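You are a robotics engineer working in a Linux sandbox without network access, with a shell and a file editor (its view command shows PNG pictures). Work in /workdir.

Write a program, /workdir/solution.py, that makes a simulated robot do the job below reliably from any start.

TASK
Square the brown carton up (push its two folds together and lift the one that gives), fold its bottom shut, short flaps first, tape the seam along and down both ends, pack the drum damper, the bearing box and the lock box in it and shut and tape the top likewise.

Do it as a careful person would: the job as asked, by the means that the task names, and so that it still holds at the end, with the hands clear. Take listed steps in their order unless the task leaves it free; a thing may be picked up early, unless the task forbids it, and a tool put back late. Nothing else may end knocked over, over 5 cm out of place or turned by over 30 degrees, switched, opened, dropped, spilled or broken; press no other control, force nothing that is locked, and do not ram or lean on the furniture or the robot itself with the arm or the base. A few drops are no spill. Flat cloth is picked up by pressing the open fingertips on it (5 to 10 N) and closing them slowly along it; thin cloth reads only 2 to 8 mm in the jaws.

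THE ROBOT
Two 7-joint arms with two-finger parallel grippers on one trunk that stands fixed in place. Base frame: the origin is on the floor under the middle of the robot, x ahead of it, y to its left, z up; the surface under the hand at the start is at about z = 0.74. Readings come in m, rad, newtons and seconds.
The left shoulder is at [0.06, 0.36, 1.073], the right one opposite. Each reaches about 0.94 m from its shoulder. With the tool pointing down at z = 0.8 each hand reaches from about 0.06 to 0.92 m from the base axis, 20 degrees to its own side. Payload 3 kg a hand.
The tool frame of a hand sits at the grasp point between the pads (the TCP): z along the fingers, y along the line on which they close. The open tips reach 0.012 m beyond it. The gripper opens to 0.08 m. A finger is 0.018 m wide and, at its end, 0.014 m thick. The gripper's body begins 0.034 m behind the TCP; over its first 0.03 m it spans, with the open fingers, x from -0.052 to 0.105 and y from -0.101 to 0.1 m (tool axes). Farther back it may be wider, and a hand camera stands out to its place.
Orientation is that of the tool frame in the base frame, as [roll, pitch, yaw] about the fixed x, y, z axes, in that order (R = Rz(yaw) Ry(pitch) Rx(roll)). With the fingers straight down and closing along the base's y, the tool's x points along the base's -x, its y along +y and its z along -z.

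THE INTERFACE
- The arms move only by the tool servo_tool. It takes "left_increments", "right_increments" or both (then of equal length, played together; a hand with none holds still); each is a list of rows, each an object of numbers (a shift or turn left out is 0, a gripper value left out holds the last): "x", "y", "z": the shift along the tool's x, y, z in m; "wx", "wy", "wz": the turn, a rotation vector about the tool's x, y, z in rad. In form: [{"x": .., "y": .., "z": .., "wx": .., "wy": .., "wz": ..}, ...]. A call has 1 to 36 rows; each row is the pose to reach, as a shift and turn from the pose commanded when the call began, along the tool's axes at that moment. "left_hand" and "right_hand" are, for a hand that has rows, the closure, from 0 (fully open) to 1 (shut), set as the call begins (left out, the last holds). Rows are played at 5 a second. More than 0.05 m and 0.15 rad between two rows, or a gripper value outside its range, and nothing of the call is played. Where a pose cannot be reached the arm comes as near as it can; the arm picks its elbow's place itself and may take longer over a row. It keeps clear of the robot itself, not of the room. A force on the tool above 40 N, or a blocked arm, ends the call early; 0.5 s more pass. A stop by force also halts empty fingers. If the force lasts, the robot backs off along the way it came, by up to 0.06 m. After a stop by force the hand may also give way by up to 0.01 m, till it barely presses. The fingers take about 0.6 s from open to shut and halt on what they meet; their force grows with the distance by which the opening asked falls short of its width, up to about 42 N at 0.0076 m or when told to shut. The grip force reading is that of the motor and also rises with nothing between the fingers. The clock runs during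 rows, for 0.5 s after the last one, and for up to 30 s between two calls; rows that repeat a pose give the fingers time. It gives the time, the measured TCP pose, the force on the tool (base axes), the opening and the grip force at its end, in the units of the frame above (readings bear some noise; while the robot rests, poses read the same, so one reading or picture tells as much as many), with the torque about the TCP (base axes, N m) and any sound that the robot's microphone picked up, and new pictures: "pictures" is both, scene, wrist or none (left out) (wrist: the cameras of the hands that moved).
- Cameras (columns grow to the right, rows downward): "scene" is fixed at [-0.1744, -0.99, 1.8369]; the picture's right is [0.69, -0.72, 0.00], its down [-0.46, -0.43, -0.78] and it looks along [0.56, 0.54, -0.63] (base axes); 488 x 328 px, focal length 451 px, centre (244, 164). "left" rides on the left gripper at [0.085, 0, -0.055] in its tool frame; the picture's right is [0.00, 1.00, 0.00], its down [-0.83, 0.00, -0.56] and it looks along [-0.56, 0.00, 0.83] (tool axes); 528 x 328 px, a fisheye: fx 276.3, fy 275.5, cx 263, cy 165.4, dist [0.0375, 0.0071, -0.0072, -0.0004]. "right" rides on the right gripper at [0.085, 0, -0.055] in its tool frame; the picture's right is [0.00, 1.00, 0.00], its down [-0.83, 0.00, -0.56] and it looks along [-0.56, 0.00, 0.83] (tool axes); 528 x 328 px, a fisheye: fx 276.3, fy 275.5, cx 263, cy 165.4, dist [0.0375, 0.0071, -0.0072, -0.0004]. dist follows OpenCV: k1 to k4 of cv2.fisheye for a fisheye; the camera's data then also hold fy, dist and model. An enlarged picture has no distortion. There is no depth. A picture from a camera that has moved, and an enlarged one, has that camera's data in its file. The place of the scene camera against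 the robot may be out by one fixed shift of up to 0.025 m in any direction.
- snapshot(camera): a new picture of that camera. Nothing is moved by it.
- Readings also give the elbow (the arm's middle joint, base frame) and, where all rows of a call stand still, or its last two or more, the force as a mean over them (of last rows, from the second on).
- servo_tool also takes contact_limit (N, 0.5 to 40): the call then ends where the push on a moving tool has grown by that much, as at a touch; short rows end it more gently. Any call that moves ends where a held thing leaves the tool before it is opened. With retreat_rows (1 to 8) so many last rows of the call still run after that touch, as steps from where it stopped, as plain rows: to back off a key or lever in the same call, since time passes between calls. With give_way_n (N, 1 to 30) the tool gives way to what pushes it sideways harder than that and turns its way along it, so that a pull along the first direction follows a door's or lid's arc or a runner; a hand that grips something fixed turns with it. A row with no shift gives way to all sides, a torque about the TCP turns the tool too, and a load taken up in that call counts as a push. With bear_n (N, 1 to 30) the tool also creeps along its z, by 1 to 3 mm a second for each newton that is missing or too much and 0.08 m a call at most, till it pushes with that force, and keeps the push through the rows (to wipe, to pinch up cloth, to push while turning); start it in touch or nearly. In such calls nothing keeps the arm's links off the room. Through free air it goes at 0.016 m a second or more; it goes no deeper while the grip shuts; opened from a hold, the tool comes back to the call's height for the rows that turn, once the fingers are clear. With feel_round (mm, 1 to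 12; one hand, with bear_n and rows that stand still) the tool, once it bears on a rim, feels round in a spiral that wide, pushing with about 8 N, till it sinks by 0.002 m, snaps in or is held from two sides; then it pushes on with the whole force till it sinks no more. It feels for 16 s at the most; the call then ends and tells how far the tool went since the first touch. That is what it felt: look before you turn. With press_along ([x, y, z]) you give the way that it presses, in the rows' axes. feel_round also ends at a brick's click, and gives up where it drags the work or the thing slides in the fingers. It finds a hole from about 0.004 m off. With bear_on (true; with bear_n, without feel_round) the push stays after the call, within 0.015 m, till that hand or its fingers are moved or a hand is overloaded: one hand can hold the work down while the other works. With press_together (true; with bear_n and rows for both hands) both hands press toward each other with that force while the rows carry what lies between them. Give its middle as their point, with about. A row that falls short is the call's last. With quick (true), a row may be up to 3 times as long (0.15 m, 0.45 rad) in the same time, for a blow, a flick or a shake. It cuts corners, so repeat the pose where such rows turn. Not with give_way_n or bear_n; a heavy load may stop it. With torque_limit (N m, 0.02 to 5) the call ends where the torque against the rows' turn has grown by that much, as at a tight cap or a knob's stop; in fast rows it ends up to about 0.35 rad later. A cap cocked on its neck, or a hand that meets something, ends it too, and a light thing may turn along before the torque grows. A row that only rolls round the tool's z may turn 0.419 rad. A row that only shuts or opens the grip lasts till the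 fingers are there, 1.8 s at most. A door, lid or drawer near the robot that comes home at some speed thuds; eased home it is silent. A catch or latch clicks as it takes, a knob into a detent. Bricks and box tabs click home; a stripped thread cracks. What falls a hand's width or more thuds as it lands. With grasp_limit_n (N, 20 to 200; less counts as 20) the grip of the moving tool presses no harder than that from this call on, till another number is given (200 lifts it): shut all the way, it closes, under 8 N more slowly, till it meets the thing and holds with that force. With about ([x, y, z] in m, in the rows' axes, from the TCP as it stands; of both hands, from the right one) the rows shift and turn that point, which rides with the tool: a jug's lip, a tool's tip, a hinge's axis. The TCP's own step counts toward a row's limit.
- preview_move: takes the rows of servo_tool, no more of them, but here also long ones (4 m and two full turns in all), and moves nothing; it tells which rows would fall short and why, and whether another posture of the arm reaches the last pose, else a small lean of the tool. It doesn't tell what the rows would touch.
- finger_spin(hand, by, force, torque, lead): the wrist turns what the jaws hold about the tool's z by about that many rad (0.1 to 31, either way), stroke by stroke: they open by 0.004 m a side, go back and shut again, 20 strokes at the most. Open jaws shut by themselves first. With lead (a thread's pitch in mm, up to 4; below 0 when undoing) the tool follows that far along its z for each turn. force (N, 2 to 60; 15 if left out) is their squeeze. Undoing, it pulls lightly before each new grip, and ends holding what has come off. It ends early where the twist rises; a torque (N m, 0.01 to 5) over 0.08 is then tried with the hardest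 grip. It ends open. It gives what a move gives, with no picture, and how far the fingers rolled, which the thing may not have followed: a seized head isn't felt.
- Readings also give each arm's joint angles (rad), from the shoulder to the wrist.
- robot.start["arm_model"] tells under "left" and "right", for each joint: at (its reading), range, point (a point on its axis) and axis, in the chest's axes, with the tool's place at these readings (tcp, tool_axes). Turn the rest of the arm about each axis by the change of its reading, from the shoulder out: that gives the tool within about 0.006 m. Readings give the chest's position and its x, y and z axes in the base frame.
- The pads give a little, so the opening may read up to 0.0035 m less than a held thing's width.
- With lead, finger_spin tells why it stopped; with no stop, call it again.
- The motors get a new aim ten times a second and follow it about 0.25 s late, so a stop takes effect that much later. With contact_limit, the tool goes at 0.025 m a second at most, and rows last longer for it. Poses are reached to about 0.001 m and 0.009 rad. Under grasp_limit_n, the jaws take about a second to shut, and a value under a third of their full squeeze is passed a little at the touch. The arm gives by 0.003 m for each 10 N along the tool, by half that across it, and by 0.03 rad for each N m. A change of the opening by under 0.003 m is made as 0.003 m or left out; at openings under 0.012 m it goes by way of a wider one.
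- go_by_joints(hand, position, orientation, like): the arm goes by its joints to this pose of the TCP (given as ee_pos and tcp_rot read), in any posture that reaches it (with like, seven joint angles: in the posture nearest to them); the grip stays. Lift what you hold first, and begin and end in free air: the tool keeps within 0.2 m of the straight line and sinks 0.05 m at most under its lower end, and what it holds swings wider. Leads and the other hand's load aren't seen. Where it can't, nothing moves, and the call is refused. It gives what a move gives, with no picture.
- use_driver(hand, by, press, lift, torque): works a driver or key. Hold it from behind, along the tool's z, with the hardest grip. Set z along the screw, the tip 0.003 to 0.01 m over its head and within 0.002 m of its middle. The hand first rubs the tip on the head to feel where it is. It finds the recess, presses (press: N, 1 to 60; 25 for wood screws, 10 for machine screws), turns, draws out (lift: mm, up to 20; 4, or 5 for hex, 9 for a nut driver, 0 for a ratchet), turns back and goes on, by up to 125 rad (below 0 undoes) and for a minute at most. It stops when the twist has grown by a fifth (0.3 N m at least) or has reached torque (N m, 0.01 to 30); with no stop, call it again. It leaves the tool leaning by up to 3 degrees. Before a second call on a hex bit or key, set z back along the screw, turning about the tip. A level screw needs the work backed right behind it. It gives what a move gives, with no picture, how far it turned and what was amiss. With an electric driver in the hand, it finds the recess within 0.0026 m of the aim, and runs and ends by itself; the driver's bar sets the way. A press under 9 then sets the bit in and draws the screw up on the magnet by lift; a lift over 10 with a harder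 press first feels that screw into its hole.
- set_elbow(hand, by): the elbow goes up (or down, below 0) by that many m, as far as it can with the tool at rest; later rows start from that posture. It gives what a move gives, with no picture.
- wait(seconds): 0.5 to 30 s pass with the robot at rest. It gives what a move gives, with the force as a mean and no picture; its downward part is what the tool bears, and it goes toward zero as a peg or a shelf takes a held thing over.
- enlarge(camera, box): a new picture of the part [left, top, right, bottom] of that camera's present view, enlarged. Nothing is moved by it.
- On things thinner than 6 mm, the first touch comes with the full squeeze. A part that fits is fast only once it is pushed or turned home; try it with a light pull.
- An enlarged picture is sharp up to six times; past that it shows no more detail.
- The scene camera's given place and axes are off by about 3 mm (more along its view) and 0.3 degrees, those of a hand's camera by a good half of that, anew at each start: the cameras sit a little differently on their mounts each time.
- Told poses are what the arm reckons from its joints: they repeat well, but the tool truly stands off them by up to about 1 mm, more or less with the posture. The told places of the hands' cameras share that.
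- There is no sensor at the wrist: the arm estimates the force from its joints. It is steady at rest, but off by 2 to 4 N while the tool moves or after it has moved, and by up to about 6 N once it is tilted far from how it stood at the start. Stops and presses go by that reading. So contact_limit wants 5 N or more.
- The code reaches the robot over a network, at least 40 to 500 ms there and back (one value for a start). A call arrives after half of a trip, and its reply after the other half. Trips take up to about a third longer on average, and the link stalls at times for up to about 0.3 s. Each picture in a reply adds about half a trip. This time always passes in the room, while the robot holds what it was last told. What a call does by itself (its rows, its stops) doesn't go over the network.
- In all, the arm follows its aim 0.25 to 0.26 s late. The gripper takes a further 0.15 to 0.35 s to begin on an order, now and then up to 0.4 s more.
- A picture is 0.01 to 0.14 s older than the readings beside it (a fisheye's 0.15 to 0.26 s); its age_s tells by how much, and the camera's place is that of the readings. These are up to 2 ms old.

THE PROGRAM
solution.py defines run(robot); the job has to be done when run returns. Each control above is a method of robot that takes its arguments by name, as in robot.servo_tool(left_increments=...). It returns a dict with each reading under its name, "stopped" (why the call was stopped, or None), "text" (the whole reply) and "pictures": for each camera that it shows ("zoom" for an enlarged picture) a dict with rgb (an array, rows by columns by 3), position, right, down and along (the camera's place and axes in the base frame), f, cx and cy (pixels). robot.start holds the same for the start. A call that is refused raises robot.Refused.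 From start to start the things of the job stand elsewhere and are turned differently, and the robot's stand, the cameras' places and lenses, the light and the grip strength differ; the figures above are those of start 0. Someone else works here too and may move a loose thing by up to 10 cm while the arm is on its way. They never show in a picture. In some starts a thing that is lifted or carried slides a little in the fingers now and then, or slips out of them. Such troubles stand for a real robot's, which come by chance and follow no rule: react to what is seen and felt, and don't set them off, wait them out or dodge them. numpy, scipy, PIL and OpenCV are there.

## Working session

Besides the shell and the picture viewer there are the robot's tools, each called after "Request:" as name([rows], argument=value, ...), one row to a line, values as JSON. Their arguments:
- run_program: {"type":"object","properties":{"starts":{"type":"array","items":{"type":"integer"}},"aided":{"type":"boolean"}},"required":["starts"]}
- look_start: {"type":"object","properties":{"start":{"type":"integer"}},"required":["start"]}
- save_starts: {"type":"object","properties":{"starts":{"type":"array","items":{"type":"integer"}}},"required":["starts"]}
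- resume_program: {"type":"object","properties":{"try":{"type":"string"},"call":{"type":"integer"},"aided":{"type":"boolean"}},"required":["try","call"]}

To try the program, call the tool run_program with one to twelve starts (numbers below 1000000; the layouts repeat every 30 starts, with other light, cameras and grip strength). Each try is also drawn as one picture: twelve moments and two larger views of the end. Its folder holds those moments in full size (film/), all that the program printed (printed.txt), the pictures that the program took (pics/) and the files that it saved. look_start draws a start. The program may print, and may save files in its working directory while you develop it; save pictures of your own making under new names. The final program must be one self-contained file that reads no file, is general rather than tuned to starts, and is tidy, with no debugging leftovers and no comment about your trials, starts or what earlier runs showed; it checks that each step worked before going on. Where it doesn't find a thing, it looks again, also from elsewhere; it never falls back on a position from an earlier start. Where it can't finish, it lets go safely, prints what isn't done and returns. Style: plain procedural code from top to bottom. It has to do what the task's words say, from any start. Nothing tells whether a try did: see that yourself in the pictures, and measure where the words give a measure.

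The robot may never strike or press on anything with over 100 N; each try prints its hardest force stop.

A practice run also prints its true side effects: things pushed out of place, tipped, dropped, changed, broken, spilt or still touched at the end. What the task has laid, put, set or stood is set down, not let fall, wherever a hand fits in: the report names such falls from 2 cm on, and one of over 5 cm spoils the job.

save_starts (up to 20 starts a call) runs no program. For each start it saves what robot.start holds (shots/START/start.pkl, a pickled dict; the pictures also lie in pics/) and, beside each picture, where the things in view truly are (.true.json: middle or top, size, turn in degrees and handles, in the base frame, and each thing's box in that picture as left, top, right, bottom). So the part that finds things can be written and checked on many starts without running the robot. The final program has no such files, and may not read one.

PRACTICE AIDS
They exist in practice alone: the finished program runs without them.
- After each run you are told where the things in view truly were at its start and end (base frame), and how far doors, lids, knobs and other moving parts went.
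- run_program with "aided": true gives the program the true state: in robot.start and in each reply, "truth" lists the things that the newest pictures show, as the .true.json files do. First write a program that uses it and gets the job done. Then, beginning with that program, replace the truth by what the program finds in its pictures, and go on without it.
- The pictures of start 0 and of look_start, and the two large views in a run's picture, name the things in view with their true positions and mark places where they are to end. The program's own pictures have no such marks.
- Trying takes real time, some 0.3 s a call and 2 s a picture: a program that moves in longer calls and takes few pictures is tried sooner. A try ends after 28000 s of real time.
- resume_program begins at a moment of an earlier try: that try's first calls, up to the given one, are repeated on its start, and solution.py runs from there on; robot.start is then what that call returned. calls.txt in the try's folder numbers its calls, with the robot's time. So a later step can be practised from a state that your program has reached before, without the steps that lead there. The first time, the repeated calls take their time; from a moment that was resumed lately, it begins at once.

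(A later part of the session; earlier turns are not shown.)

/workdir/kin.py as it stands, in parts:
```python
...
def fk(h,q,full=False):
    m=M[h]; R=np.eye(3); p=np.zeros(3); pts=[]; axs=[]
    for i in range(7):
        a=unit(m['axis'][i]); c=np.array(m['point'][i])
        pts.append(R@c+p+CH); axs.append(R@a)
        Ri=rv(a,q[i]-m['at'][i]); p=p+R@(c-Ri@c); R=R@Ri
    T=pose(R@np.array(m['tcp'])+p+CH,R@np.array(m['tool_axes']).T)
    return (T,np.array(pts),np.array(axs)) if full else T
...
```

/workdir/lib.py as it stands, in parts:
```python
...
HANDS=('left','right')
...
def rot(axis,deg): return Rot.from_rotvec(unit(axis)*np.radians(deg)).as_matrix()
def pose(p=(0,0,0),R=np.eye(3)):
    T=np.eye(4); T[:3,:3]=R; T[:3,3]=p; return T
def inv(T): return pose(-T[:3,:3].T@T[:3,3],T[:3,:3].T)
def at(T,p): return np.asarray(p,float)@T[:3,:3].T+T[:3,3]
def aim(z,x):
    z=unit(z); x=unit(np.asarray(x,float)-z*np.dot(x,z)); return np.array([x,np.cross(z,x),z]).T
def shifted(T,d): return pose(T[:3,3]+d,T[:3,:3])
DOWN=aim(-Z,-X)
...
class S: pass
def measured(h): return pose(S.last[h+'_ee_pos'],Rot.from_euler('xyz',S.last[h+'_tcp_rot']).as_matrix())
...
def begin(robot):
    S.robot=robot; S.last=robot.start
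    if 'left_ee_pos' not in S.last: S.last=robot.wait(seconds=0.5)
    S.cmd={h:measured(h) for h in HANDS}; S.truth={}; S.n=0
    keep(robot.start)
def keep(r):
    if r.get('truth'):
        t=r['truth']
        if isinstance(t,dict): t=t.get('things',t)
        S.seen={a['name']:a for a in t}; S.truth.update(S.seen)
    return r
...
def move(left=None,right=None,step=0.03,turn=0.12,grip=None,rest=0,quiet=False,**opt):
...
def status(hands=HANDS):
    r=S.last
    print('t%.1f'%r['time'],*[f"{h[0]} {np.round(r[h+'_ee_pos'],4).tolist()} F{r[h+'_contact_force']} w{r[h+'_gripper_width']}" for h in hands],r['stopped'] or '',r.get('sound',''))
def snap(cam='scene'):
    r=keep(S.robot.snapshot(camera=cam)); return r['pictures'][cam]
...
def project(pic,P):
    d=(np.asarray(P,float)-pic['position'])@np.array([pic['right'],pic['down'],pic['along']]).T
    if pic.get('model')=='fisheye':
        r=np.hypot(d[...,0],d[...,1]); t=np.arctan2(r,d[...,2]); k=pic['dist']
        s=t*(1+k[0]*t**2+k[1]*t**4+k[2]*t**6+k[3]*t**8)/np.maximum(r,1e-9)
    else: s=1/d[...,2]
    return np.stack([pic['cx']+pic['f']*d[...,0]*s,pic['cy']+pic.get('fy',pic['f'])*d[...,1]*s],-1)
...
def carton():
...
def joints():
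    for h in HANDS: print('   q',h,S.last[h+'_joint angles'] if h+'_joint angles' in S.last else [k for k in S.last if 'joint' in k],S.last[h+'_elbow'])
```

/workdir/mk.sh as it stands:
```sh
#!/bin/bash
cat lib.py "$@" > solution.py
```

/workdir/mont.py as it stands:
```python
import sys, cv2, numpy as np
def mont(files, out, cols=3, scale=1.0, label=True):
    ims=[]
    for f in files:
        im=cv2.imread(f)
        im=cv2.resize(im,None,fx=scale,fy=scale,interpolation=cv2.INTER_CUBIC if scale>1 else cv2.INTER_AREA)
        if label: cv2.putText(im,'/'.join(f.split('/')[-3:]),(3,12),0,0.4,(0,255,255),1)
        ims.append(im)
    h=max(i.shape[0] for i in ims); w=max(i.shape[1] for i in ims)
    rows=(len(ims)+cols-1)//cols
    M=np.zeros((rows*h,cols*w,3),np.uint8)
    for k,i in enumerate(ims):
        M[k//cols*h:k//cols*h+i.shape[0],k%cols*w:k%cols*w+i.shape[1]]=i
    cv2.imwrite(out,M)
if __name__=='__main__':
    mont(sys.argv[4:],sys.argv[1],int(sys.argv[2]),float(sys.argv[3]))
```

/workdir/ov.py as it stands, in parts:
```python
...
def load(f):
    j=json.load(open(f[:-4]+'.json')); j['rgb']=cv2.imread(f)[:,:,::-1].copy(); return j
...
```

Request:
resume_program(try="019_start3", call=64, aided=true)

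```text
start 3: the program ran to its end; ended at 242 s after 19 calls; force stops 5, the hardest at 49 N; side effects: none; picture: runs/020_start3/film.png
truly, at the start (base frame, m): brown carton middle [0.672, -0.145, 0.742], turned -85.0 degrees; drum damper middle [0.797, 0.063, 0.753], turned 2.0 degrees; brown carton inside top [0.627, -0.149, 0.818], turned -85.0 degrees; bearing box middle [0.716, 0.176, 0.752], turned -51.0 degrees; lock box middle [0.905, 0.147, 0.759], turned -16.0 degrees; brown carton back bottom flap middle [0.597, -0.302, 0.751], turned to 0.0 degrees (shut 90.0, open 0.0); brown carton right bottom flap middle [0.604, -0.332, 0.744], turned to -0.0 degrees (shut 90.0, open 0.0); brown carton front bottom flap middle [0.583, -0.153, 0.742], turned to 0.0 degrees (shut 90.0, open 0.0); brown carton back wall middle [0.686, -0.294, 0.751], turned to 178.0 degrees (shut 90.0, open 0.0); brown carton left bottom flap middle [0.584, -0.123, 0.748], turned to 0.0 degrees (shut 90.0, open 0.0); brown carton right wall middle [0.689, -0.324, 0.744], turned to 2.0 degrees (shut 90.0, open 0.0); brown carton left wall middle [0.669, -0.115, 0.748], turned to 2.0 degrees (shut 90.0, open 0.0); brown carton back top flap middle [0.774, -0.285, 0.751], turned to 0.0 degrees (shut 90.0, open 0.0); brown carton right top flap middle [0.773, -0.316, 0.744], turned to -0.0 degrees (shut 90.0, open 0.0); brown carton left top flap middle [0.754, -0.107, 0.748], turned to 0.0 degrees (shut 90.0, open 0.0); brown carton front top flap middle [0.76, -0.136, 0.742], turned to 0.0 degrees (shut 90.0, open 0.0)
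truly, at the end (base frame, m): brown carton middle [0.691, -0.055, 0.866], turned 179.0 degrees; drum damper middle [0.797, 0.063, 0.753], turned 2.0 degrees; brown carton inside top [0.689, -0.132, 0.911], turned 179.0 degrees; bearing box middle [0.716, 0.176, 0.752], turned -51.0 degrees; lock box middle [0.905, 0.147, 0.759], turned -16.0 degrees; brown carton front bottom flap middle [0.691, -0.061, 0.955], turned to 8.8 degrees (shut 90.0, open 0.0); brown carton back bottom flap middle [0.687, -0.208, 0.955], turned to 1.0 degrees (shut 90.0, open 0.0); brown carton left bottom flap middle [0.76, -0.134, 0.925], turned to 72.4 degrees (shut 90.0, open 0.0); brown carton right bottom flap middle [0.619, -0.13, 0.925], turned to 72.4 degrees (shut 90.0, open 0.0); brown carton back wall middle [0.687, -0.209, 0.866], turned to 90.1 degrees (shut 90.0, open 0.0); brown carton left wall middle [0.796, -0.135, 0.866], turned to 89.9 degrees (shut 90.0, open 0.0); brown carton right wall middle [0.582, -0.13, 0.866], turned to 89.9 degrees (shut 90.0, open 0.0); brown carton front top flap middle [0.691, -0.056, 0.778], turned to 1.5 degrees (shut 90.0, open 0.0); brown carton back top flap middle [0.687, -0.208, 0.778], turned to 1.1 degrees (shut 90.0, open 0.0); brown carton left top flap middle [0.796, -0.135, 0.782], turned to -0.0 degrees (shut 90.0, open 0.0); brown carton right top flap middle [0.582, -0.129, 0.782], turned to -0.0 degrees (shut 90.0, open 0.0)
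truly, parts that move: brown carton back bottom flap turns from 90 (shut) to 0 (open) degrees: 0 at the start, -1.5 to 8.8 on the way, 1 at the end; brown carton right bottom flap turns from 90 (shut) to 0 (open) degrees: -0 at the start, -0 to 92.3 on the way, 72.4 at the end; brown carton front bottom flap turns from 90 (shut) to 0 (open) degrees: 0 at the start, -1.4 to 34.1 on the way, 8.8 at the end; brown carton back wall turns from 90 (shut) to 0 (open) degrees: 178 at the start, 90.1 to 178 on the way, 90.1 at the end; brown carton left bottom flap turns from 90 (shut) to 0 (open) degrees: 0 at the start, 0 to 92.7 on the way, 72.4 at the end; brown carton right wall turns from 90 (shut) to 0 (open) degrees: 2 at the start, 2 to 89.9 on the way, 89.9 at the end; brown carton left wall turns from 90 (shut) to 0 (open) degrees: 2 at the start, 2 to 89.9 on the way, 89.9 at the end; brown carton back top flap turns from 90 (shut) to 0 (open) degrees: 0 at the start, -0.7 to 2.7 on the way, 1.1 at the end
2 r [0.6864, -0.2193, 0.9947] F[3.1, -5.3, 5.2] w0.0638 stopped in row 9 (right hand): the force on the tool passed its limit at 40 N (the readings are from after the stop); the commanded pose is now the measured one 
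t226.2 l [0.6892, -0.0535, 0.9627] F[2.9, 2.4, -3.6] w0.0643 r [0.6864, -0.2193, 0.9947] F[3.1, -5.3, 5.2] w0.0638 stopped in row 9 (right hand): the force on the tool passed its limit at 40 N (the readings are from after the stop); the commanded pose is now the measured one 
   C [0.6852, -0.1398, 0.8663] x [0.999, -0.033, 0.0] z [-0.0, -0.0, -1.0] err 0.0008 bb=9 bt=-1 bw=90 fb=9 ft=2 lb=72 lw=90 rb=72 rw=90
t228.3 l [0.6913, -0.0479, 0.9626] F[3.5, 1.3, -4.7] w0.0641 r [0.6886, -0.2139, 0.9944] F[3.5, -5.6, 6.8] w0.0637 stopped in row 5 (right hand): the force on the tool passed its limit at 42 N (the readings are from after the stop); the commanded pose is now the measured one 
   C [0.6875, -0.1342, 0.8663] x [0.999, -0.033, -0.0] z [0.0, 0.0, -1.0] err 0.0008 bb=9 bw=90 fb=9 ft=2 lb=72 lw=90 rb=72 rw=90
t230.2 l [0.6927, -0.0478, 0.9613] F[2.7, 4.3, -3.5] w0.0643 r [0.69, -0.2144, 0.9952] F[2.3, -5.5, 7.3] w0.0637 stopped in row 5 (right hand): the force on the tool passed its limit at 44 N (the readings are from after the stop); the commanded pose is now the measured one 
   C [0.6882, -0.1345, 0.8663] x [0.999, -0.033, 0.0] z [0.0, -0.0, -1.0] err 0.0007 bb=9 bw=90 fb=9 ft=1 lb=72 lw=90 rb=72 rw=90
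t232.2 l [0.6944, -0.0477, 0.9602] F[1.6, 4.3, -2.5] w0.0643 r [0.6916, -0.2145, 0.9952] F[2.4, -4.4, 6.1] w0.0638 stopped in row 5 (right hand): the force on the tool passed its limit at 49 N (the readings are from after the stop); the commanded pose is now the measured one 
   C [0.689, -0.1348, 0.8663] x [1.0, -0.027, -0.0] z [0.0, 0.0, -1.0] err 0.0007 bb=9 bw=90 fb=9 ft=1 lb=72 lw=90 rb=72 rw=90
t239.6 l [0.6955, -0.0509, 0.9601] F[3.7, 0.1, -3.8] w0.0645 r [0.6925, -0.2188, 0.9955] F[1.4, -4.2, 5.3] w0.0641 stopped in row 3 (right hand): the force on the tool passed its limit at 43 N (the readings are from after the stop); the commanded pose is now the measured one 
   C [0.689, -0.1372, 0.8671] x [1.0, -0.024, -0.0] z [0.0, 0.011, -1.0] err 0.0008 bb=9 bt=3 bw=90 fb=9 lb=72 lw=90 rb=72 rw=90
t241.8 l [0.695, 0.0513, 1.0398] F[2.8, -0.9, -4.1] w0.0641 r [0.6924, -0.3173, 1.074] F[2.0, 0.4, 0.2] w0.0637  
   C [0.689, -0.1321, 0.8663] x [1.0, -0.026, -0.0] z [0.0, 0.0, -1.0] err 0.0007 bb=1 bt=1 bw=90 fb=9 ft=2 lb=72 lw=90 rb=72 rw=90
```

```bash
cd /workdir; head -c 2500 runs/020_start3/printed.txt
```

```text
   C [0.684, -0.1217, 0.8663] x [1.0, -0.024, -0.0] z [-0.0, -0.0, -1.0] err 0.0022 bw=93 fb=-1 ft=1 lb=62 lw=87 rb=65 rw=87
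t195.7 r [0.683, -0.1715, 0.9797] F[1.1, 0.0, -1.2] w0.0797  
   C [0.684, -0.1218, 0.8663] x [1.0, -0.024, -0.0] z [-0.0, -0.0, -1.0] err 0.0022 bw=93 fb=-1 ft=1 lb=62 lw=87 rb=65 rw=87
t198.0 r [0.6825, -0.1707, 0.9502] F[-0.8, 1.9, -0.2] w0.0798  
   C [0.683, -0.1218, 0.8663] x [1.0, -0.024, -0.0] z [-0.0, -0.0, -1.0] err 0.0022 bw=93 fb=-1 ft=1 lb=73 lw=87 rb=74 rw=87
t199.9 r [0.6828, -0.1707, 0.9355] F[0.5, 2.1, 2.2] w0.0797  
   C [0.683, -0.122, 0.8663] x [1.0, -0.024, -0.0] z [-0.0, -0.0, -1.0] err 0.0022 bw=93 fb=-1 ft=1 lb=85 lw=87 rb=85 rw=87
t201.6 r [0.6827, -0.1711, 0.9278] F[0.3, 1.7, 4.0] w0.0792  
   C [0.683, -0.122, 0.8663] x [1.0, -0.024, -0.0] z [-0.0, -0.0, -1.0] err 0.0022 bt=1 bw=93 fb=-1 ft=1 lb=92 lw=87 rb=92 rw=87
t206.5 l [0.6865, -0.0168, 0.9914] F[1.9, -0.6, -4.3] w0.0641  
   q left [-0.59, 1.182, 1.292, 1.759, -0.129, 0.524, -1.314] [0.3539, 0.4619, 1.1719]
   q right [0.276, 0.529, 0.099, 1.688, -0.368, 1.072, -0.983] [0.2802, -0.2901, 1.3041]
t209.2 l [0.6866, -0.0403, 0.9858] F[2.7, 2.5, -2.2] w0.0643  
t209.2 l [0.6866, -0.0403, 0.9858] F[2.7, 2.5, -2.2] w0.0643 r [0.683, -0.1721, 0.9274] F[-0.2, -0.2, 3.5] w0.0797  
   C [0.683, -0.123, 0.8663] x [1.0, -0.024, -0.0] z [-0.0, -0.0, -1.0] err 0.0022 bt=1 bw=92 fb=9 lb=93 lw=88 rb=92 rw=88
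t211.7 l [0.6869, -0.0498, 0.9811] F[1.9, 3.8, -0.6] w0.0641  
t211.7 l [0.6869, -0.0498, 0.9811] F[1.9, 3.8, -0.6] w0.0641 r [0.683, -0.1729, 0.9275] F[-0.2, -1.3, 3.6] w0.0797  
   C [0.683, -0.1245, 0.8663] x [1.0, -0.027, -0.0] z [-0.0, -0.0, -1.0] err 0.0019 bt=2 bw=93 fb=16 lb=93 lw=87 rb=92 rw=87
t213.8 l [0.687, -0.0591, 0.9753] F[4.1, 3.0, 1.3] w0.0643  
t213.8 l [0.687, -0.0591, 0.9753] F[4.1, 3.0, 1.3] w0.0643 r [0.683, -0.1726, 0.9275] F[0.0, -0.9, 3.5] w0.0797  
   C [0.683, -0.1246, 0.8663] x [1.0, -0.026, -0.0] z [-0.0, -0.0, -1.0] err 0.0022 bt=2 bw=93 fb=25 lb=93 lw=87 rb=92 rw=87
t215.9 l [0.6867, -0.0642, 0.9673] F[3.0, 3.7, 4.7] w0.0641  
t215.9 l [0.6867, -0.0642, 0.9673] F[3.0, 3.7, 4.7] w0.0641 r [0.6825, -0.1721, 0.9275] F[0.6, -0.3, 3.2] w0.0797  
   C [0.683, -0.1246, 0.8663] x [1.0, -0.026, -0.0] z [-0.0, -0.0, -1.0] err 0.0022 bt=2 bw=93 fb=34 lb=93 lw=87 rb=92 rw=87
t219.4 r [0.6823, -0.2516, 1.0495] F[1.8, 2.3, -1.5] w0.0797  
t219.4 l [0.686, -0.0655, 0.9629] F[3.2, -1.1, -4.9] w0.0641 r [0.6823, -0.2516, 1.0495] F[1.8, 2.3, -1.5] w
```

```bash
cd /workdir; tail -c +2450 runs/020_start3/printed.txt | head -c 900; ls runs/020_start3/pics | grep png; cat runs/020_start3/calls.txt | tail -20 | tr '\n' ';'
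```

```text
641 r [0.6823, -0.2516, 1.0495] F[1.8, 2.3, -1.5] w0.0797  
   C [0.6818, -0.1495, 0.8663] x [1.0, -0.031, 0.0] z [0.0, -0.0, -1.0] err 0.0014 bt=2 bw=92 fb=13 ft=-1 lb=84 lw=88 rb=71 rw=88
t223.7 r [0.6823, -0.2305, 0.9952] F[3.0, -7.4, 15.7] w0.0638  
t226.2 r [0.6864, -0.2193, 0.9947] F[3.1, -5.3, 5.2] w0.0638 stopped in row 9 (right hand): the force on the tool passed its limit at 40 N (the readings are from after the stop); the commanded pose is now the measured one 
t226.2 l [0.6892, -0.0535, 0.9627] F[2.9, 2.4, -3.6] w0.0643 r [0.6864, -0.2193, 0.9947] F[3.1, -5.3, 5.2] w0.0638 stopped in row 9 (right hand): the force on the tool passed its limit at 40 N (the readings are from after the stop); the commanded pose is now the measured one 
   C [0.6852, -0.1398, 0.8663] x [0.999, -0.033, 0.0] z [-0.0, -0.0, -1.0] err 0.0008 bb=9 bt=-1 bw=90 fb=9 ft=2 lb=72 lw=90 rb=72 rw=90
t228.3 l 093_scene.png
094_scene.png
095_scene.png
096_scene.png
097_scene.png
098_scene.png
100_scene.png
101_scene.png
102_scene.png
103_scene.png
104_scene.png
106_scene.png
107_scene.png
108_scene.png
109_scene.png
111_scene.png
112_scene.png
64 190.4 s servo_tool;65 191.0 s snapshot;66 195.7 s servo_tool;67 198.0 s servo_tool;68 199.9 s servo_tool;69 201.6 s servo_tool;70 206.5 s servo_tool;71 209.2 s servo_tool;72 211.7 s servo_tool;73 213.8 s servo_tool;74 215.9 s servo_tool;75 219.4 s servo_tool;76 223.7 s servo_tool;77 226.2 s servo_tool;78 228.3 s servo_tool;79 230.2 s servo_tool;80 232.2 s servo_tool;81 238.3 s wait;82 239.6 s servo_tool;83 241.8 s servo_tool;
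```

```bash
cd /workdir; ls runs/00[4-9]*/pics/*.png runs/010*/pics/*.png | grep -v 000_ | grep -v scene | tr '\n' ' '; ls pics
```

```text
runs/004_start9/pics/001_left.png runs/004_start9/pics/001_right.png runs/004_start9/pics/002_left.png runs/004_start9/pics/002_right.png runs/005_start9/pics/004_zoom.png runs/005_start9/pics/006_zoom.png runs/005_start9/pics/009_zoom.png 
```

```bash
cd /workdir; python3 - <<'EOF'
from ov import *
for f in ('004','006','009'):
    p=load(f'runs/005_start9/pics/{f}_zoom.png'); print({k:v for k,v in p.items() if k!='rgb'})
EOF
cat runs/005_start9/printed.txt; sed -n '/^def run/,$p' runs/005_start9/solution.py; python3 mont.py v/a.png 3 1 runs/005_start9/pics/00[469]_zoom.png
```

```text
{'position': [0.5982, -0.3008, 1.0994], 'right': [1.0, -0.0009, 0.0014], 'down': [0.0014, -0.0018, -1.0], 'along': [0.0009, 1.0, -0.0018], 'f': 745.9, 'cx': 260.7, 'cy': 327.0, 'age_s': 0.194}
{'position': [0.5981, -0.3009, 1.0994], 'right': [1.0, -0.001, 0.0014], 'down': [0.0014, -0.0018, -1.0], 'along': [0.001, 1.0, -0.0018], 'f': 745.9, 'cx': 260.7, 'cy': 327.0, 'age_s': 0.202}
{'position': [0.5981, -0.3009, 1.0994], 'right': [1.0, -0.001, 0.0014], 'down': [0.0014, -0.0018, -1.0], 'along': [0.001, 1.0, -0.0018], 'f': 745.9, 'cx': 260.7, 'cy': 327.0, 'age_s': 0.185}
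t4.2 l [0.5998, 0.1501, 1.05] F[-0.1, -2.9, 0.3] w0.0801 r [0.5998, -0.2073, 1.0598] F[2.8, 5.1, -3.6] w0.0801  
t6.0 l [0.5999, 0.1504, 1.05] F[-0.1, -2.7, 0.0] w0.0801  
t10.6 l [0.6, 0.1505, 1.0503] F[-1.8, -1.6, -0.4] w0.0801  
t13.4 l [0.6, 0.1505, 1.0503] F[-1.8, -1.6, -0.4] w0.0  
def run(robot):
    begin(robot)
    p=np.array([0.6,0.15,1.05])
    move(left=pose(p,DOWN),right=looking(np.array([0.6,-0.30,1.10]),p+[0,0,0.05],-Z+0*X),turn=0.14)
    for yaw,g in ((0,0),(-90,0),(-90,1)):
        move(left=pose(p,rot(Z,yaw)@DOWN),grip={'left':g},rest=5)
        r=robot.enlarge(camera='right',box=[174,55,354,235])
```

View /workdir/v/a.png

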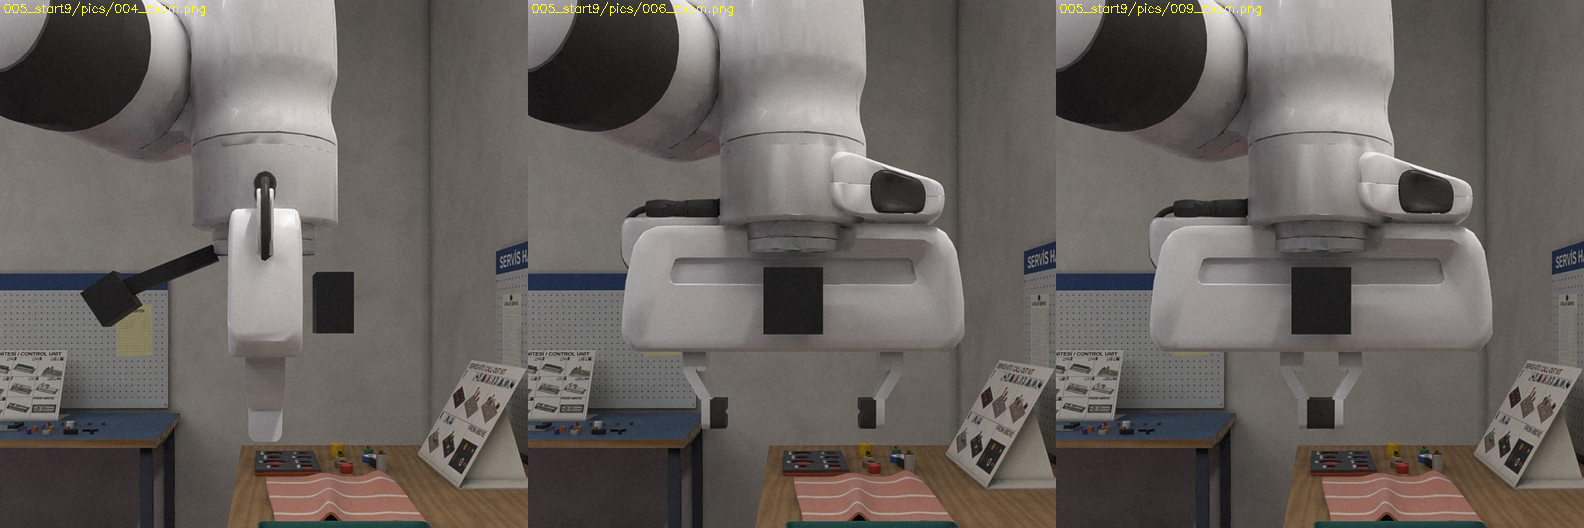

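```bash
cd /workdir
cat > e8.py <<'EOF'
def run(robot):
    begin(robot); snap(); C=carton()
    F=pose([*C[:2,3],0.74+0.1765],rot(Z,np.degrees(np.arctan2(C[1,0],C[0,0]))))
    def tip(s,phi,r=None,lean=None,x=0):
        r=r or max(0.066-phi*0.0004,0.048); lean=lean or 30+max(0,phi-45)*0.3
        a=np.radians(phi); o=s*Y; t=np.radians(lean)
        R=aim(-o*np.cos(t)-Z*np.sin(t),o*np.sin(t)-Z*np.cos(t)); n=o*np.cos(a)+Z*np.sin(a); d=-o*np.sin(a)+Z*np.cos(a)
        return F@pose(X*x+o*0.075+d*r+n*(0.0035+0.008*abs(n@R[:,0])),R)@pose([0,0,-0.012])
    def hold(h): return F@pose([0,-0.04,h],rot(Z,90)@DOWN)@pose([0,0,-0.012])
    move(right=[hold(0.12),hold(0.04)],grip={'right':0})
    move(right=hold(-0.001),step=0.008,rest=2,pictures='scene'); carton()
    move(left=[shifted(tip(1,0),[0,0.08,0.05]),shifted(tip(1,0),[0,0.012,0.002])],grip={'left':0.2},rest=1)
    for angs in ((0,10,20,30,40),(50,60,70),(80,90)):
        move(left=[tip(1,a) for a in angs],step=0.005,rest=2,pictures='scene'); status(); carton()
    move(right=[hold(0.10),shifted(hold(0.12),[0,-0.08,0])],step=0.02,rest=1,pictures='scene'); status(); carton()
    move(right=[shifted(tip(-1,0),[0,-0.06,0.04]),shifted(tip(-1,0),[0,-0.012,0.002])],grip={'right':0.2},rest=1)
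    for angs in ((0,10,20,30,40),(50,60,70,80,90)):
        move(right=[tip(-1,a) for a in angs],step=0.005,rest=2,pictures='scene'); status(); carton()
    def both(angs): return {h:[tip(s,a,0.048) for a in angs] for h,s in zip(HANDS,(1,-1))}
    move(**both((95,100)),step=0.006,rest=2,pictures='scene'); carton()
    robot.wait(seconds=5)
    move(**both((80,60,45,30)),rest=1,pictures='scene'); carton()
    move(left=shifted(S.cmd['left'],[0,0.1,0.08]),right=shifted(S.cmd['right'],[0,-0.1,0.08]),pictures='scene'); carton()
EOF
./mk.sh e8.py
```

```text
(no output)
```

Request:
resume_program(try="019_start3", call=64, aided=true)

```text
start 3: the program ran to its end; ended at 239 s after 15 calls; force stops 0; side effects: none; picture: runs/021_start3/film.png
truly, at the start (base frame, m): brown carton middle [0.672, -0.145, 0.742], turned -85.0 degrees; drum damper middle [0.797, 0.063, 0.753], turned 2.0 degrees; brown carton inside top [0.627, -0.149, 0.818], turned -85.0 degrees; bearing box middle [0.716, 0.176, 0.752], turned -51.0 degrees; lock box middle [0.905, 0.147, 0.759], turned -16.0 degrees; brown carton back bottom flap middle [0.597, -0.302, 0.751], turned to 0.0 degrees (shut 90.0, open 0.0); brown carton right bottom flap middle [0.604, -0.332, 0.744], turned to -0.0 degrees (shut 90.0, open 0.0); brown carton front bottom flap middle [0.583, -0.153, 0.742], turned to 0.0 degrees (shut 90.0, open 0.0); brown carton back wall middle [0.686, -0.294, 0.751], turned to 178.0 degrees (shut 90.0, open 0.0); brown carton left bottom flap middle [0.584, -0.123, 0.748], turned to 0.0 degrees (shut 90.0, open 0.0); brown carton right wall middle [0.689, -0.324, 0.744], turned to 2.0 degrees (shut 90.0, open 0.0); brown carton left wall middle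 [0.669, -0.115, 0.748], turned to 2.0 degrees (shut 90.0, open 0.0); brown carton back top flap middle [0.774, -0.285, 0.751], turned to 0.0 degrees (shut 90.0, open 0.0); brown carton right top flap middle [0.773, -0.316, 0.744], turned to -0.0 degrees (shut 90.0, open 0.0); brown carton left top flap middle [0.754, -0.107, 0.748], turned to 0.0 degrees (shut 90.0, open 0.0); brown carton front top flap middle [0.76, -0.136, 0.742], turned to 0.0 degrees (shut 90.0, open 0.0)
truly, at the end (base frame, m): brown carton middle [0.687, -0.047, 0.866], turned 179.0 degrees; drum damper middle [0.797, 0.063, 0.753], turned 2.0 degrees; bearing box middle [0.716, 0.176, 0.752], turned -51.0 degrees; lock box middle [0.905, 0.147, 0.759], turned -16.0 degrees; brown carton back bottom flap middle [0.679, -0.17, 0.94], turned to 52.4 degrees (shut 90.0, open 0.0); brown carton front bottom flap middle [0.686, -0.077, 0.94], turned to 52.6 degrees (shut 90.0, open 0.0); brown carton back wall middle [0.679, -0.2, 0.866], turned to 92.3 degrees (shut 90.0, open 0.0); brown carton right bottom flap middle [0.614, -0.124, 0.914], turned to 88.7 degrees (shut 90.0, open 0.0); brown carton left bottom flap middle [0.752, -0.123, 0.914], turned to 88.7 degrees (shut 90.0, open 0.0); brown carton left wall middle [0.79, -0.125, 0.866], turned to 87.7 degrees (shut 90.0, open 0.0); brown carton right wall middle [0.576, -0.122, 0.866], turned to 87.7 degrees (shut 90.0, open 0.0); brown carton back top flap middle [0.679, -0.2, 0.778], turned to 1.1 degrees (shut 90.0, open 0.0); brown carton front top flap middle [0.687, -0.047, 0.778], turned to 0.5 degrees (shut 90.0, open 0.0); brown carton left top flap middle [0.79, -0.125, 0.782], turned to -0.0 degrees (shut 90.0, open 0.0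); brown carton right top flap middle [0.576, -0.122, 0.782], turned to -0.0 degrees (shut 90.0, open 0.0)
truly, parts that move: brown carton back bottom flap turns from 90 (shut) to 0 (open) degrees: 0 at the start, -0.3 to 90.3 on the way, 52.4 at the end; brown carton right bottom flap turns from 90 (shut) to 0 (open) degrees: -0 at the start, -0 to 90.2 on the way, 88.7 at the end; brown carton front bottom flap turns from 90 (shut) to 0 (open) degrees: 0 at the start, -1.4 to 90.3 on the way, 52.6 at the end; brown carton back wall turns from 90 (shut) to 0 (open) degrees: 178 at the start, 92.3 to 178 on the way, 92.3 at the end; brown carton left bottom flap turns from 90 (shut) to 0 (open) degrees: 0 at the start, 0 to 90.3 on the way, 88.7 at the end; brown carton right wall turns from 90 (shut) to 0 (open) degrees: 2 at the start, 2 to 87.7 on the way, 87.7 at the end; brown carton left wall turns from 90 (shut) to 0 (open) degrees: 2 at the start, 2 to 87.7 on the way, 87.7 at the end; brown carton back top flap turns from 90 (shut) to 0 (open) degrees: 0 at the start, 0 to 2.6 on the way, 1.1 at the end
0.8, -1.4, 3.1] w0.0797  
   C [0.6838, -0.1247, 0.8663] x [1.0, -0.024, 0.0] z [0.0, 0.0, -1.0] err 0.0024 bt=2 bw=93 fb=32 ft=-1 lb=90 lw=87 rb=90 rw=87
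t209.3 l [0.6866, -0.0788, 0.9518] F[2.7, 0.9, 3.5] w0.0643  
t209.3 l [0.6866, -0.0788, 0.9518] F[2.7, 0.9, 3.5] w0.0643 r [0.6829, -0.1619, 0.9281] F[1.3, -0.1, 2.8] w0.0797  
   C [0.6837, -0.1247, 0.8663] x [1.0, -0.023, 0.001] z [0.001, -0.0, -1.0] err 0.0026 bt=2 bw=93 fb=63 ft=-1 lb=90 lw=87 rb=90 rw=87
t211.6 l [0.6865, -0.0859, 0.9385] F[1.6, 1.1, 2.9] w0.0643  
t211.6 l [0.6865, -0.0859, 0.9385] F[1.6, 1.1, 2.9] w0.0643 r [0.6829, -0.1622, 0.9282] F[0.9, 0.0, 3.3] w0.0797  
   C [0.6835, -0.125, 0.8663] x [1.0, -0.022, 0.0] z [0.0, -0.0, -1.0] err 0.0018 bt=3 bw=93 fb=83 ft=-1 lb=90 lw=87 rb=90 rw=87
t215.2 r [0.683, -0.2421, 1.0478] F[1.1, 1.7, -0.3] w0.0797  
t215.2 l [0.6865, -0.0858, 0.9378] F[2.5, 0.0, 2.3] w0.0643 r [0.683, -0.2421, 1.0478] F[1.1, 1.7, -0.3] w0.0797  
   C [0.6832, -0.125, 0.8663] x [1.0, -0.024, 0.0] z [0.0, 0.0, -1.0] err 0.0024 bt=3 bw=93 fb=84 ft=-1 lb=90 lw=87 rb=89 rw=87
t218.9 r [0.6821, -0.2268, 0.9903] F[2.4, -0.8, 2.8] w0.0637  
t223.0 r [0.683, -0.1799, 0.9674] F[2.7, -5.2, 11.9] w0.0638  
t223.0 l [0.6864, -0.0846, 0.9375] F[1.3, 2.2, 1.4] w0.0643 r [0.683, -0.1799, 0.9674] F[2.7, -5.2, 11.9] w0.0638  
   C [0.683, -0.1236, 0.8663] x [1.0, -0.026, -0.0] z [-0.0, -0.0, -1.0] err 0.0022 bb=38 bt=2 bw=92 fb=85 lb=90 lw=88 rb=89 rw=88
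t226.5 r [0.6833, -0.1596, 0.9364] F[1.7, -4.9, 9.9] w0.0636  
t226.5 l [0.6864, -0.0847, 0.9374] F[1.4, 2.0, 0.8] w0.0643 r [0.6833, -0.1596, 0.9364] F[1.7, -4.9, 9.9] w0.0636  
   C [0.6833, -0.1236, 0.8663] x [1.0, -0.026, -0.0] z [-0.0, -0.0, -1.0] err 0.0023 bb=87 bt=2 bw=92 fb=85 lb=90 lw=88 rb=90 rw=88
t228.3 l [0.6865, -0.0861, 0.9335] F[3.2, 1.7, 7.2] w0.0643 r [0.6835, -0.1574, 0.9341] F[-0.5, -4.3, 18.4] w0.0636  
   C [0.6833, -0.123, 0.8663] x [1.0, -0.024, 0.0] z [0.0, -0.0, -1.0] err 0.0024 bb=90 bt=1 bw=92 fb=90 lb=90 lw=88 rb=90 rw=88
t236.4 l [0.6862, -0.058, 0.9664] F[3.3, -1.8, -4.0] w0.0641 r [0.6824, -0.1863, 0.9653] F[3.8, 0.3, 1.3] w0.0637  
   C [0.683, -0.1235, 0.8663] x [1.0, -0.027, 0.0] z [0.0, -0.0, -1.0] err 0.0019 bb=52 bt=1 bw=92 fb=53 lb=89 lw=88 rb=89 rw=88
t238.5 l [0.6859, 0.0427, 1.0464] F[3.0, -1.2, -4.6] w0.0641 r [0.6824, -0.2867, 1.0458] F[3.9, -1.2, 0.4] w0.0637  
   C [0.683, -0.1235, 0.8663] x [1.0, -0.027, 0.0] z [0.0, -0.0, -1.0] err 0.0019 bb=52 bt=1 bw=92 fb=53 lb=89 lw=88 rb=89 rw=88
```

```bash
cd /workdir
cat > gun.py <<'EOF'
GRIP=pose([-0.043,-0.017,0.030],DOWN)       # tool in gun frame (origin on the table)
ROLLER=np.array([0.141,-0.0505,0.029])
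def gun_tool(p,lean,B=np.eye(4)):
    R=rot(Y,-lean)@np.array([-Z,X,-Y]).T
    return B@pose(p,R)@pose(-ROLLER)@GRIP
def roller(): return (measured('right')@inv(GRIP)@pose(ROLLER))[:3,3]
def gun_truth(F=np.eye(4)):
    g=S.seen.get('red tape gun')
    if g:
        T=inv(measured('right')); c=at(T,g['centre']); h=at(T,g['handles'][0])
        print('   gun in tool: centre',c.round(4),'handle',h.round(4), 'roller',at(inv(F),roller()).round(4),[t for n,t in S.seen.items() if 'tape' in n and 'gun' not in n])
def peek(P,half=45):
    pic=S.scene; u,v=project(pic,P); h,w=pic['rgb'].shape[:2]
    u=np.clip(u,half*1.4,w-half*1.4); v=np.clip(v,half,h-half)
    return keep(S.robot.enlarge(camera='scene',box=[int(u-half*1.4),int(v-half),int(u+half*1.4),int(v+half)]))['pictures']['zoom']
EOF
cat > e9.py <<'EOF'
def run(robot):
    begin(robot); S.scene=snap(); C=carton()
    F=pose([*C[:2,3],0.74+0.180],rot(Z,np.degrees(np.arctan2(C[1,0],C[0,0]))))
    move(right=pose([0.68,-0.5,0.97],DOWN),turn=0.14,pictures='wrist')
    g=S.truth['red tape gun']; G=pose([*g['centre'][:2],0.74],rot(Z,g['yaw'])); T=G@GRIP
    def press(h,x=-0.055,tilt=40): return F@pose([x,0,h],rot(Y,-tilt)@DOWN)@pose([-0.008,0,-0.012])
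    move(right=[shifted(T,[0,0,0.08]),T],left=[shifted(press(0.09),[0,0.05,0]),press(0.06)],grip={'right':0.4,'left':0.35},rest=1)
    move(grip={'right':1},left=press(0.03),rest=4)
    move(right=shifted(T,[0,0,0.04]),left=press(-0.002),step=0.008,rest=1,pictures='scene'); carton()
    move(right=[shifted(T,[0,0,0.13]),shifted(T,[-0.06,0.03,0.24]),gun_tool([0.12,-0.2,0.03],5,F),gun_tool([0.135,0,0.03],3,F),gun_tool([0.135,0,-0.055],3,F)],step=0.03,turn=0.1,rest=2,pictures='scene'); gun_truth(F); joints()
    move(right=gun_tool([0.1155,0,-0.055],3,F),step=0.004,rest=3); status(); peek(at(F,[0.1,0,-0.03])); gun_truth(F); carton()
    move(right=gun_tool([0.1155,0,-0.01],3,F),step=0.005,rest=3); status(); peek(at(F,[0.1,0,-0.03])); gun_truth(F); carton()
    arc=[gun_tool([0.1035+(0.012)*np.cos(a),0,-0.006+0.017*np.sin(a)],3,F) for a in np.radians((20,45,70,90))]
    move(right=arc+[gun_tool([0.08,0,0.011],3,F)],step=0.004,rest=3); status(); peek(at(F,[0.1,0,-0.03])); gun_truth(F); carton()
    move(right=[gun_tool([0.02,0,0.011],3,F)],step=0.006,rest=3); status(); peek(at(F,[0.1,0,-0.03])); gun_truth(F); carton()
    print(S.last['text'])
EOF
./mk.sh gun.py e9.py
```

```text
(no output)
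```

Request:
resume_program(try="021_start3", call=79, aided=true)

```text
start 3: the program ran to its end; ended at 265 s after 14 calls; force stops 0; side effects: wj carton back bottom is still touched; wj carton front bottom is still touched; wj gun is still touched; picture: runs/022_start3/film.png
truly, at the start (base frame, m): brown carton middle [0.672, -0.145, 0.742], turned -85.0 degrees; drum damper middle [0.797, 0.063, 0.753], turned 2.0 degrees; brown carton inside top [0.627, -0.149, 0.818], turned -85.0 degrees; bearing box middle [0.716, 0.176, 0.752], turned -51.0 degrees; lock box middle [0.905, 0.147, 0.759], turned -16.0 degrees; brown carton back bottom flap middle [0.597, -0.302, 0.751], turned to 0.0 degrees (shut 90.0, open 0.0); brown carton right bottom flap middle [0.604, -0.332, 0.744], turned to -0.0 degrees (shut 90.0, open 0.0); brown carton front bottom flap middle [0.583, -0.153, 0.742], turned to 0.0 degrees (shut 90.0, open 0.0); brown carton back wall middle [0.686, -0.294, 0.751], turned to 178.0 degrees (shut 90.0, open 0.0); brown carton left bottom flap middle [0.584, -0.123, 0.748], turned to 0.0 degrees (shut 90.0, open 0.0); brown carton right wall middle [0.689, -0.324, 0.744], turned to 2.0 degrees (shut 90.0, open 0.0); brown carton left wall middle [0.669, -0.115, 0.748], turned to 2.0 degrees (shut 90.0, open 0.0); brown carton back top flap middle [0.774, -0.285, 0.751], turned to 0.0 degrees (shut 90.0, open 0.0); brown carton right top flap middle [0.773, -0.316, 0.744], turned to -0.0 degrees (shut 90.0, open 0.0); brown carton left top flap middle [0.754, -0.107, 0.748], turned to 0.0 degrees (shut 90.0, open 0.0); brown carton front top flap middle [0.76, -0.136, 0.742], turned to 0.0 degrees (shut 90.0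, open 0.0)
truly, at the end (base frame, m): brown carton middle [0.687, -0.046, 0.866], turned 179.0 degrees; drum damper middle [0.797, 0.063, 0.753], turned 2.0 degrees; brown carton inside top [0.686, -0.123, 0.911], turned 179.0 degrees; bearing box middle [0.716, 0.176, 0.752], turned -51.0 degrees; lock box middle [0.905, 0.147, 0.759], turned -16.0 degrees; brown carton right bottom flap middle [0.614, -0.123, 0.913], turned to 89.6 degrees (shut 90.0, open 0.0); brown carton back bottom flap middle [0.68, -0.161, 0.919], turned to 86.8 degrees (shut 90.0, open 0.0); red tape gun middle [0.795, -0.459, 1.031], turned 5.0 degrees; brown carton front bottom flap middle [0.686, -0.084, 0.919], turned to 87.3 degrees (shut 90.0, open 0.0); brown carton right wall middle [0.576, -0.122, 0.866], turned to 87.6 degrees (shut 90.0, open 0.0); brown carton back wall middle [0.679, -0.199, 0.866], turned to 92.4 degrees (shut 90.0, open 0.0); brown carton left bottom flap middle [0.752, -0.122, 0.913], turned to 89.6 degrees (shut 90.0, open 0.0); brown carton right top flap middle [0.576, -0.121, 0.781], turned to -0.0 degrees (shut 90.0, open 0.0); brown carton left wall middle [0.79, -0.124, 0.866], turned to 87.6 degrees (shut 90.0, open 0.0); brown carton back top flap middle [0.679, -0.199, 0.778], turned to 0.6 degrees (shut 90.0, open 0.0); brown carton front top flap middle [0.687, -0.047, 0.778], turned to 1.1 degrees (shut 90.0, open 0.0)
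truly, parts that move: brown carton back bottom flap turns from 90 (shut) to 0 (open) degrees: 0 at the start, -0.3 to 90.3 on the way, 86.8 at the end; brown carton right bottom flap turns from 90 (shut) to 0 (open) degrees: -0 at the start, -0 to 90.2 on the way, 89.6 at the end; brown carton front bottom flap turns from 90 (shut) to 0 (open) degrees: 0 at the start, -1.4 to 90.3 on the way, 87.3 at the end; brown carton back wall turns from 90 (shut) to 0 (open) degrees: 178 at the start, 92.3 to 178 on the way, 92.4 at the end; brown carton left bottom flap turns from 90 (shut) to 0 (open) degrees: 0 at the start, 0 to 90.3 on the way, 89.6 at the end; brown carton right wall turns from 90 (shut) to 0 (open) degrees: 2 at the start, 2 to 87.7 on the way, 87.6 at the end; brown carton left wall turns from 90 (shut) to 0 (open) degrees: 2 at the start, 2 to 87.7 on the way, 87.6 at the end; brown carton back top flap turns from 90 (shut) to 0 (open) degrees: 0 at the start, 0 to 2.6 on the way, 0.6 at the end
w0.0518 r [0.7571, -0.4885, 1.0372] F[2.1, -0.5, -5.1] w0.0218  
   gun in tool: centre [-0.0431  0.0166  0.0005] handle [ 0.0501 -0.0001 -0.0001] roller [ 0.2615 -0.3698  0.059 ] []
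   C [0.683, -0.1226, 0.8663] x [1.0, -0.026, -0.0] z [-0.0, -0.0, -1.0] err 0.0022 bb=87 bt=1 bw=92 fb=87 ft=1 lb=90 lw=88 rb=90 rw=88
  resync right 0.1383 0.662
t262.4 r [0.7555, -0.4838, 1.0374] F[3.2, -0.2, -4.7] w0.0218  
   # ['right hand out of reach, approached as far as the arm can: row 2 (row 2: the arm is stretched; short by 0.005 m and 0.017 rad)']
t262.4 l [0.6259, -0.1229, 0.9363] F[-2.3, -0.2, 6.2] w0.0519 r [0.7555, -0.4838, 1.0374] F[3.2, -0.2, -4.7] w0.0218  
   gun in tool: centre [-0.0437  0.0161  0.0009] handle [ 0.0507 -0.0012 -0.0003] roller [ 0.2586 -0.3669  0.0558] []
   C [0.683, -0.1226, 0.8663] x [1.0, -0.026, -0.0] z [-0.0, -0.0, -1.0] err 0.0022 bb=87 bt=1 bw=92 fb=87 ft=1 lb=90 lw=88 rb=90 rw=88
  resync right 0.2081 1.003
t264.6 r [0.7537, -0.4784, 1.0381] F[2.1, 0.2, -4.8] w0.0218  
   # ['right hand out of reach, approached as far as the arm can: row 2 (row 2: the arm is stretched; short by 0.006 m and 0.035 rad)']
t264.6 l [0.6258, -0.1229, 0.9362] F[0.3, -1.1, 4.6] w0.0518 r [0.7537, -0.4784, 1.0381] F[2.1, 0.2, -4.8] w0.0218  
   gun in tool: centre [-0.0431  0.0166  0.0005] handle [ 0.0502 -0.0001 -0.0009] roller [ 0.2556 -0.3639  0.0541] []
   C [0.683, -0.1226, 0.8663] x [1.0, -0.026, -0.0] z [-0.0, -0.0, -1.0] err 0.0022 bb=87 bt=1 bw=92 fb=87 ft=1 lb=90 lw=88 rb=90 rw=88
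time: 264.6
left_ee_pos: [0.6258, -0.1229, 0.9362]
left_tcp_rot: [-3.133, 0.7, 3.122]
left_contact_force: [0.3, -1.1, 4.6]
left_wrist_torque: [0.1, -0.39, -0.06]
left_gripper_width: 0.0518
left_gripper_force: 0.1
left_joint angles: [1.504, 0.826, -0.86, 1.798, 0.154, 0.269, 0.819]
left_elbow: [0.1399, 0.0959, 1.2477]
right_ee_pos: [0.7537, -0.4784, 1.0381]
right_tcp_rot: [2.786, -0.286, -3.054]
right_contact_force: [2.1, 0.2, -4.8]
right_wrist_torque: [-0.3, 0.56, 0.01]
right_gripper_width: 0.0218
right_gripper_force: 26.1
right_joint angles: [-0.257, 1.011, 0.014, 0.557, 0.251, 1.948, -0.234]
right_elbow: [0.3621, -0.4378, 1.171]
right hand out of reach, approached as far as the arm can: row 2 (row 2: the arm is stretched; short by 0.006 m and 0.035 rad)
right joints allow a turn about the tool's z of: [2.269, -3.491]
chest position: [-0.0001, -0.0001, 1.0731]
chest axes: [[1.0, 0.0, 0.0001], [0.0, 1.0, 0.0], [-0.0001, 0.0, 1.0]]
stops so far: 4, the hardest at 48 N
```

```bash
cd /workdir; cat >> lib.py <<'EOF'
SHOULDER={'left':np.array([0.06,0.36,1.073]),'right':np.array([0.06,-0.36,1.073])}
def stretch(h,T):
    s=at(inv(T),SHOULDER[h]); return np.hypot(np.hypot(s[0],s[1])-0.088,s[2]+0.21)
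EOF
cat > t1.py <<'EOF'
from kin import *
exec(open('gun.py').read())
np.set_printoptions(precision=3,suppress=True,linewidth=200)
for h,q in (('right',[-0.257, 1.011, 0.014, 0.557, 0.251, 1.948, -0.234]),('left',[0.021, 1.358, 0.805, 0.747, 0.368, 1.491, -0.798])):
    T,P,W=fk(h,q,True); print(stretch(h,T),P[0],P[1],at(inv(T),P[5]),at(inv(T),P[6]),np.linalg.norm(P[5]-P[1]))
for yaw in (0,-15,-25):
  F=pose([0.683,-0.123,0.92],rot(Z,yaw))
  print(yaw,[round(stretch('right',gun_tool(p,l,F)),3) for p,l in (([0.135,0,0.03],20),([0.135,0,-0.055],3),([0.12,0,-0.055],0),([0.12,0,-0.055],-15),([0.12,0,-0.055],-30),([0.11,0,0.012],0))])
EOF
python3 t1.py; tail -18 runs/022_start3/calls.txt | head -8;  head -8 runs/022_start3/printed.txt
```

```text
0.7201274204590637 [ 0.06  -0.36   1.073] [ 0.06  -0.36   1.073] [ 0.086  0.02  -0.207] [-0.   0.  -0.1] 0.7185733535053629
0.71260169046854 [0.06  0.36  1.073] [0.06  0.36  1.073] [ 0.061 -0.063 -0.207] [-0.  -0.  -0.1] 0.7124167441467241
0 [np.float64(0.642), np.float64(0.695), np.float64(0.689), np.float64(0.736), np.float64(0.779), np.float64(0.68)]
-15 [np.float64(0.587), np.float64(0.637), np.float64(0.632), np.float64(0.678), np.float64(0.719), np.float64(0.624)]
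-25 [np.float64(0.552), np.float64(0.599), np.float64(0.594), np.float64(0.636), np.float64(0.676), np.float64(0.586)]
76 228.3 s servo_tool
77 234.5 s wait
78 236.4 s servo_tool
79 238.5 s servo_tool
80 239.1 s snapshot
81 242.8 s servo_tool
82 247.6 s servo_tool
83 249.5 s servo_tool
   C [0.683, -0.1235, 0.8663] x [1.0, -0.027, 0.0] z [0.0, -0.0, -1.0] err 0.0019 bb=52 bt=1 bw=92 fb=53 lb=89 lw=88 rb=89 rw=88
t242.8 r [0.6792, -0.5008, 0.9691] F[0.6, 2.0, -0.2] w0.0637  
t247.6 l [0.6266, -0.1226, 0.995] F[0.7, -0.6, -2.7] w0.0521 r [0.804, -0.5722, 0.7687] F[3.6, 1.3, -0.1] w0.0477  
t249.5 l [0.6263, -0.1232, 0.9653] F[0.4, -0.8, -0.8] w0.0524 r [0.8037, -0.5721, 0.7693] F[3.8, 1.3, -0.7] w0.022  
t251.6 l [0.6258, -0.1232, 0.9367] F[0.5, -0.5, 6.5] w0.0514 r [0.8032, -0.5725, 0.8094] F[3.1, -0.1, -5.0] w0.0218  
   C [0.683, -0.123, 0.8663] x [1.0, -0.028, -0.001] z [-0.001, -0.002, -1.0] err 0.0020 bb=86 bt=1 bw=92 fb=87 ft=1 lb=90 lw=88 rb=90 rw=88
  resync right 0.3043 1.8
t255.9 r [0.7572, -0.4928, 1.0375] F[3.1, 0.5, -5.9] w0.0218  
```

```bash
cd /workdir; cat > e9.py <<'EOF'
def run(robot):
    begin(robot); S.scene=snap(); C=carton()
    F=pose([*C[:2,3],0.74+0.180],rot(Z,np.degrees(np.arctan2(C[1,0],C[0,0]))))
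    def press(h,x=-0.055,tilt=40): return F@pose([x,0,h],rot(Y,-tilt)@DOWN)@pose([-0.008,0,-0.012])
    T=S.cmd['right']
    move(left=press(-0.004),right=shifted(T,[0,0,0.06]),rest=1)
    move(right=[pose([0.68,-0.5,1.0],T[:3,:3]),gun_tool([0.05,-0.25,0.03],20,F),gun_tool([0.135,-0.1,0.03],20,F),gun_tool([0.135,0,0.02],15,F),gun_tool([0.135,0,-0.055],3,F)],step=0.03,turn=0.12,rest=2,pictures='scene'); gun_truth(F); joints()
    move(right=gun_tool([0.1155,0,-0.055],3,F),step=0.004,rest=3); status(); peek(at(F,[0.1,0,-0.03])); gun_truth(F); carton()
    move(right=gun_tool([0.1155,0,-0.01],3,F),step=0.005,rest=3); status(); peek(at(F,[0.1,0,-0.03])); gun_truth(F); carton()
    arc=[gun_tool([0.1035+(0.012)*np.cos(a),0,-0.006+0.017*np.sin(a)],3,F) for a in np.radians((20,45,70,90))]
    move(right=arc+[gun_tool([0.08,0,0.011],3,F)],step=0.004,rest=3); status(); peek(at(F,[0.1,0,-0.03])); gun_truth(F); carton()
    move(right=[gun_tool([0.02,0,0.011],3,F)],step=0.006,rest=3); status(); peek(at(F,[0.1,0,-0.03])); gun_truth(F); carton()
EOF
./mk.sh gun.py e9.py
```

```text
(no output)
```

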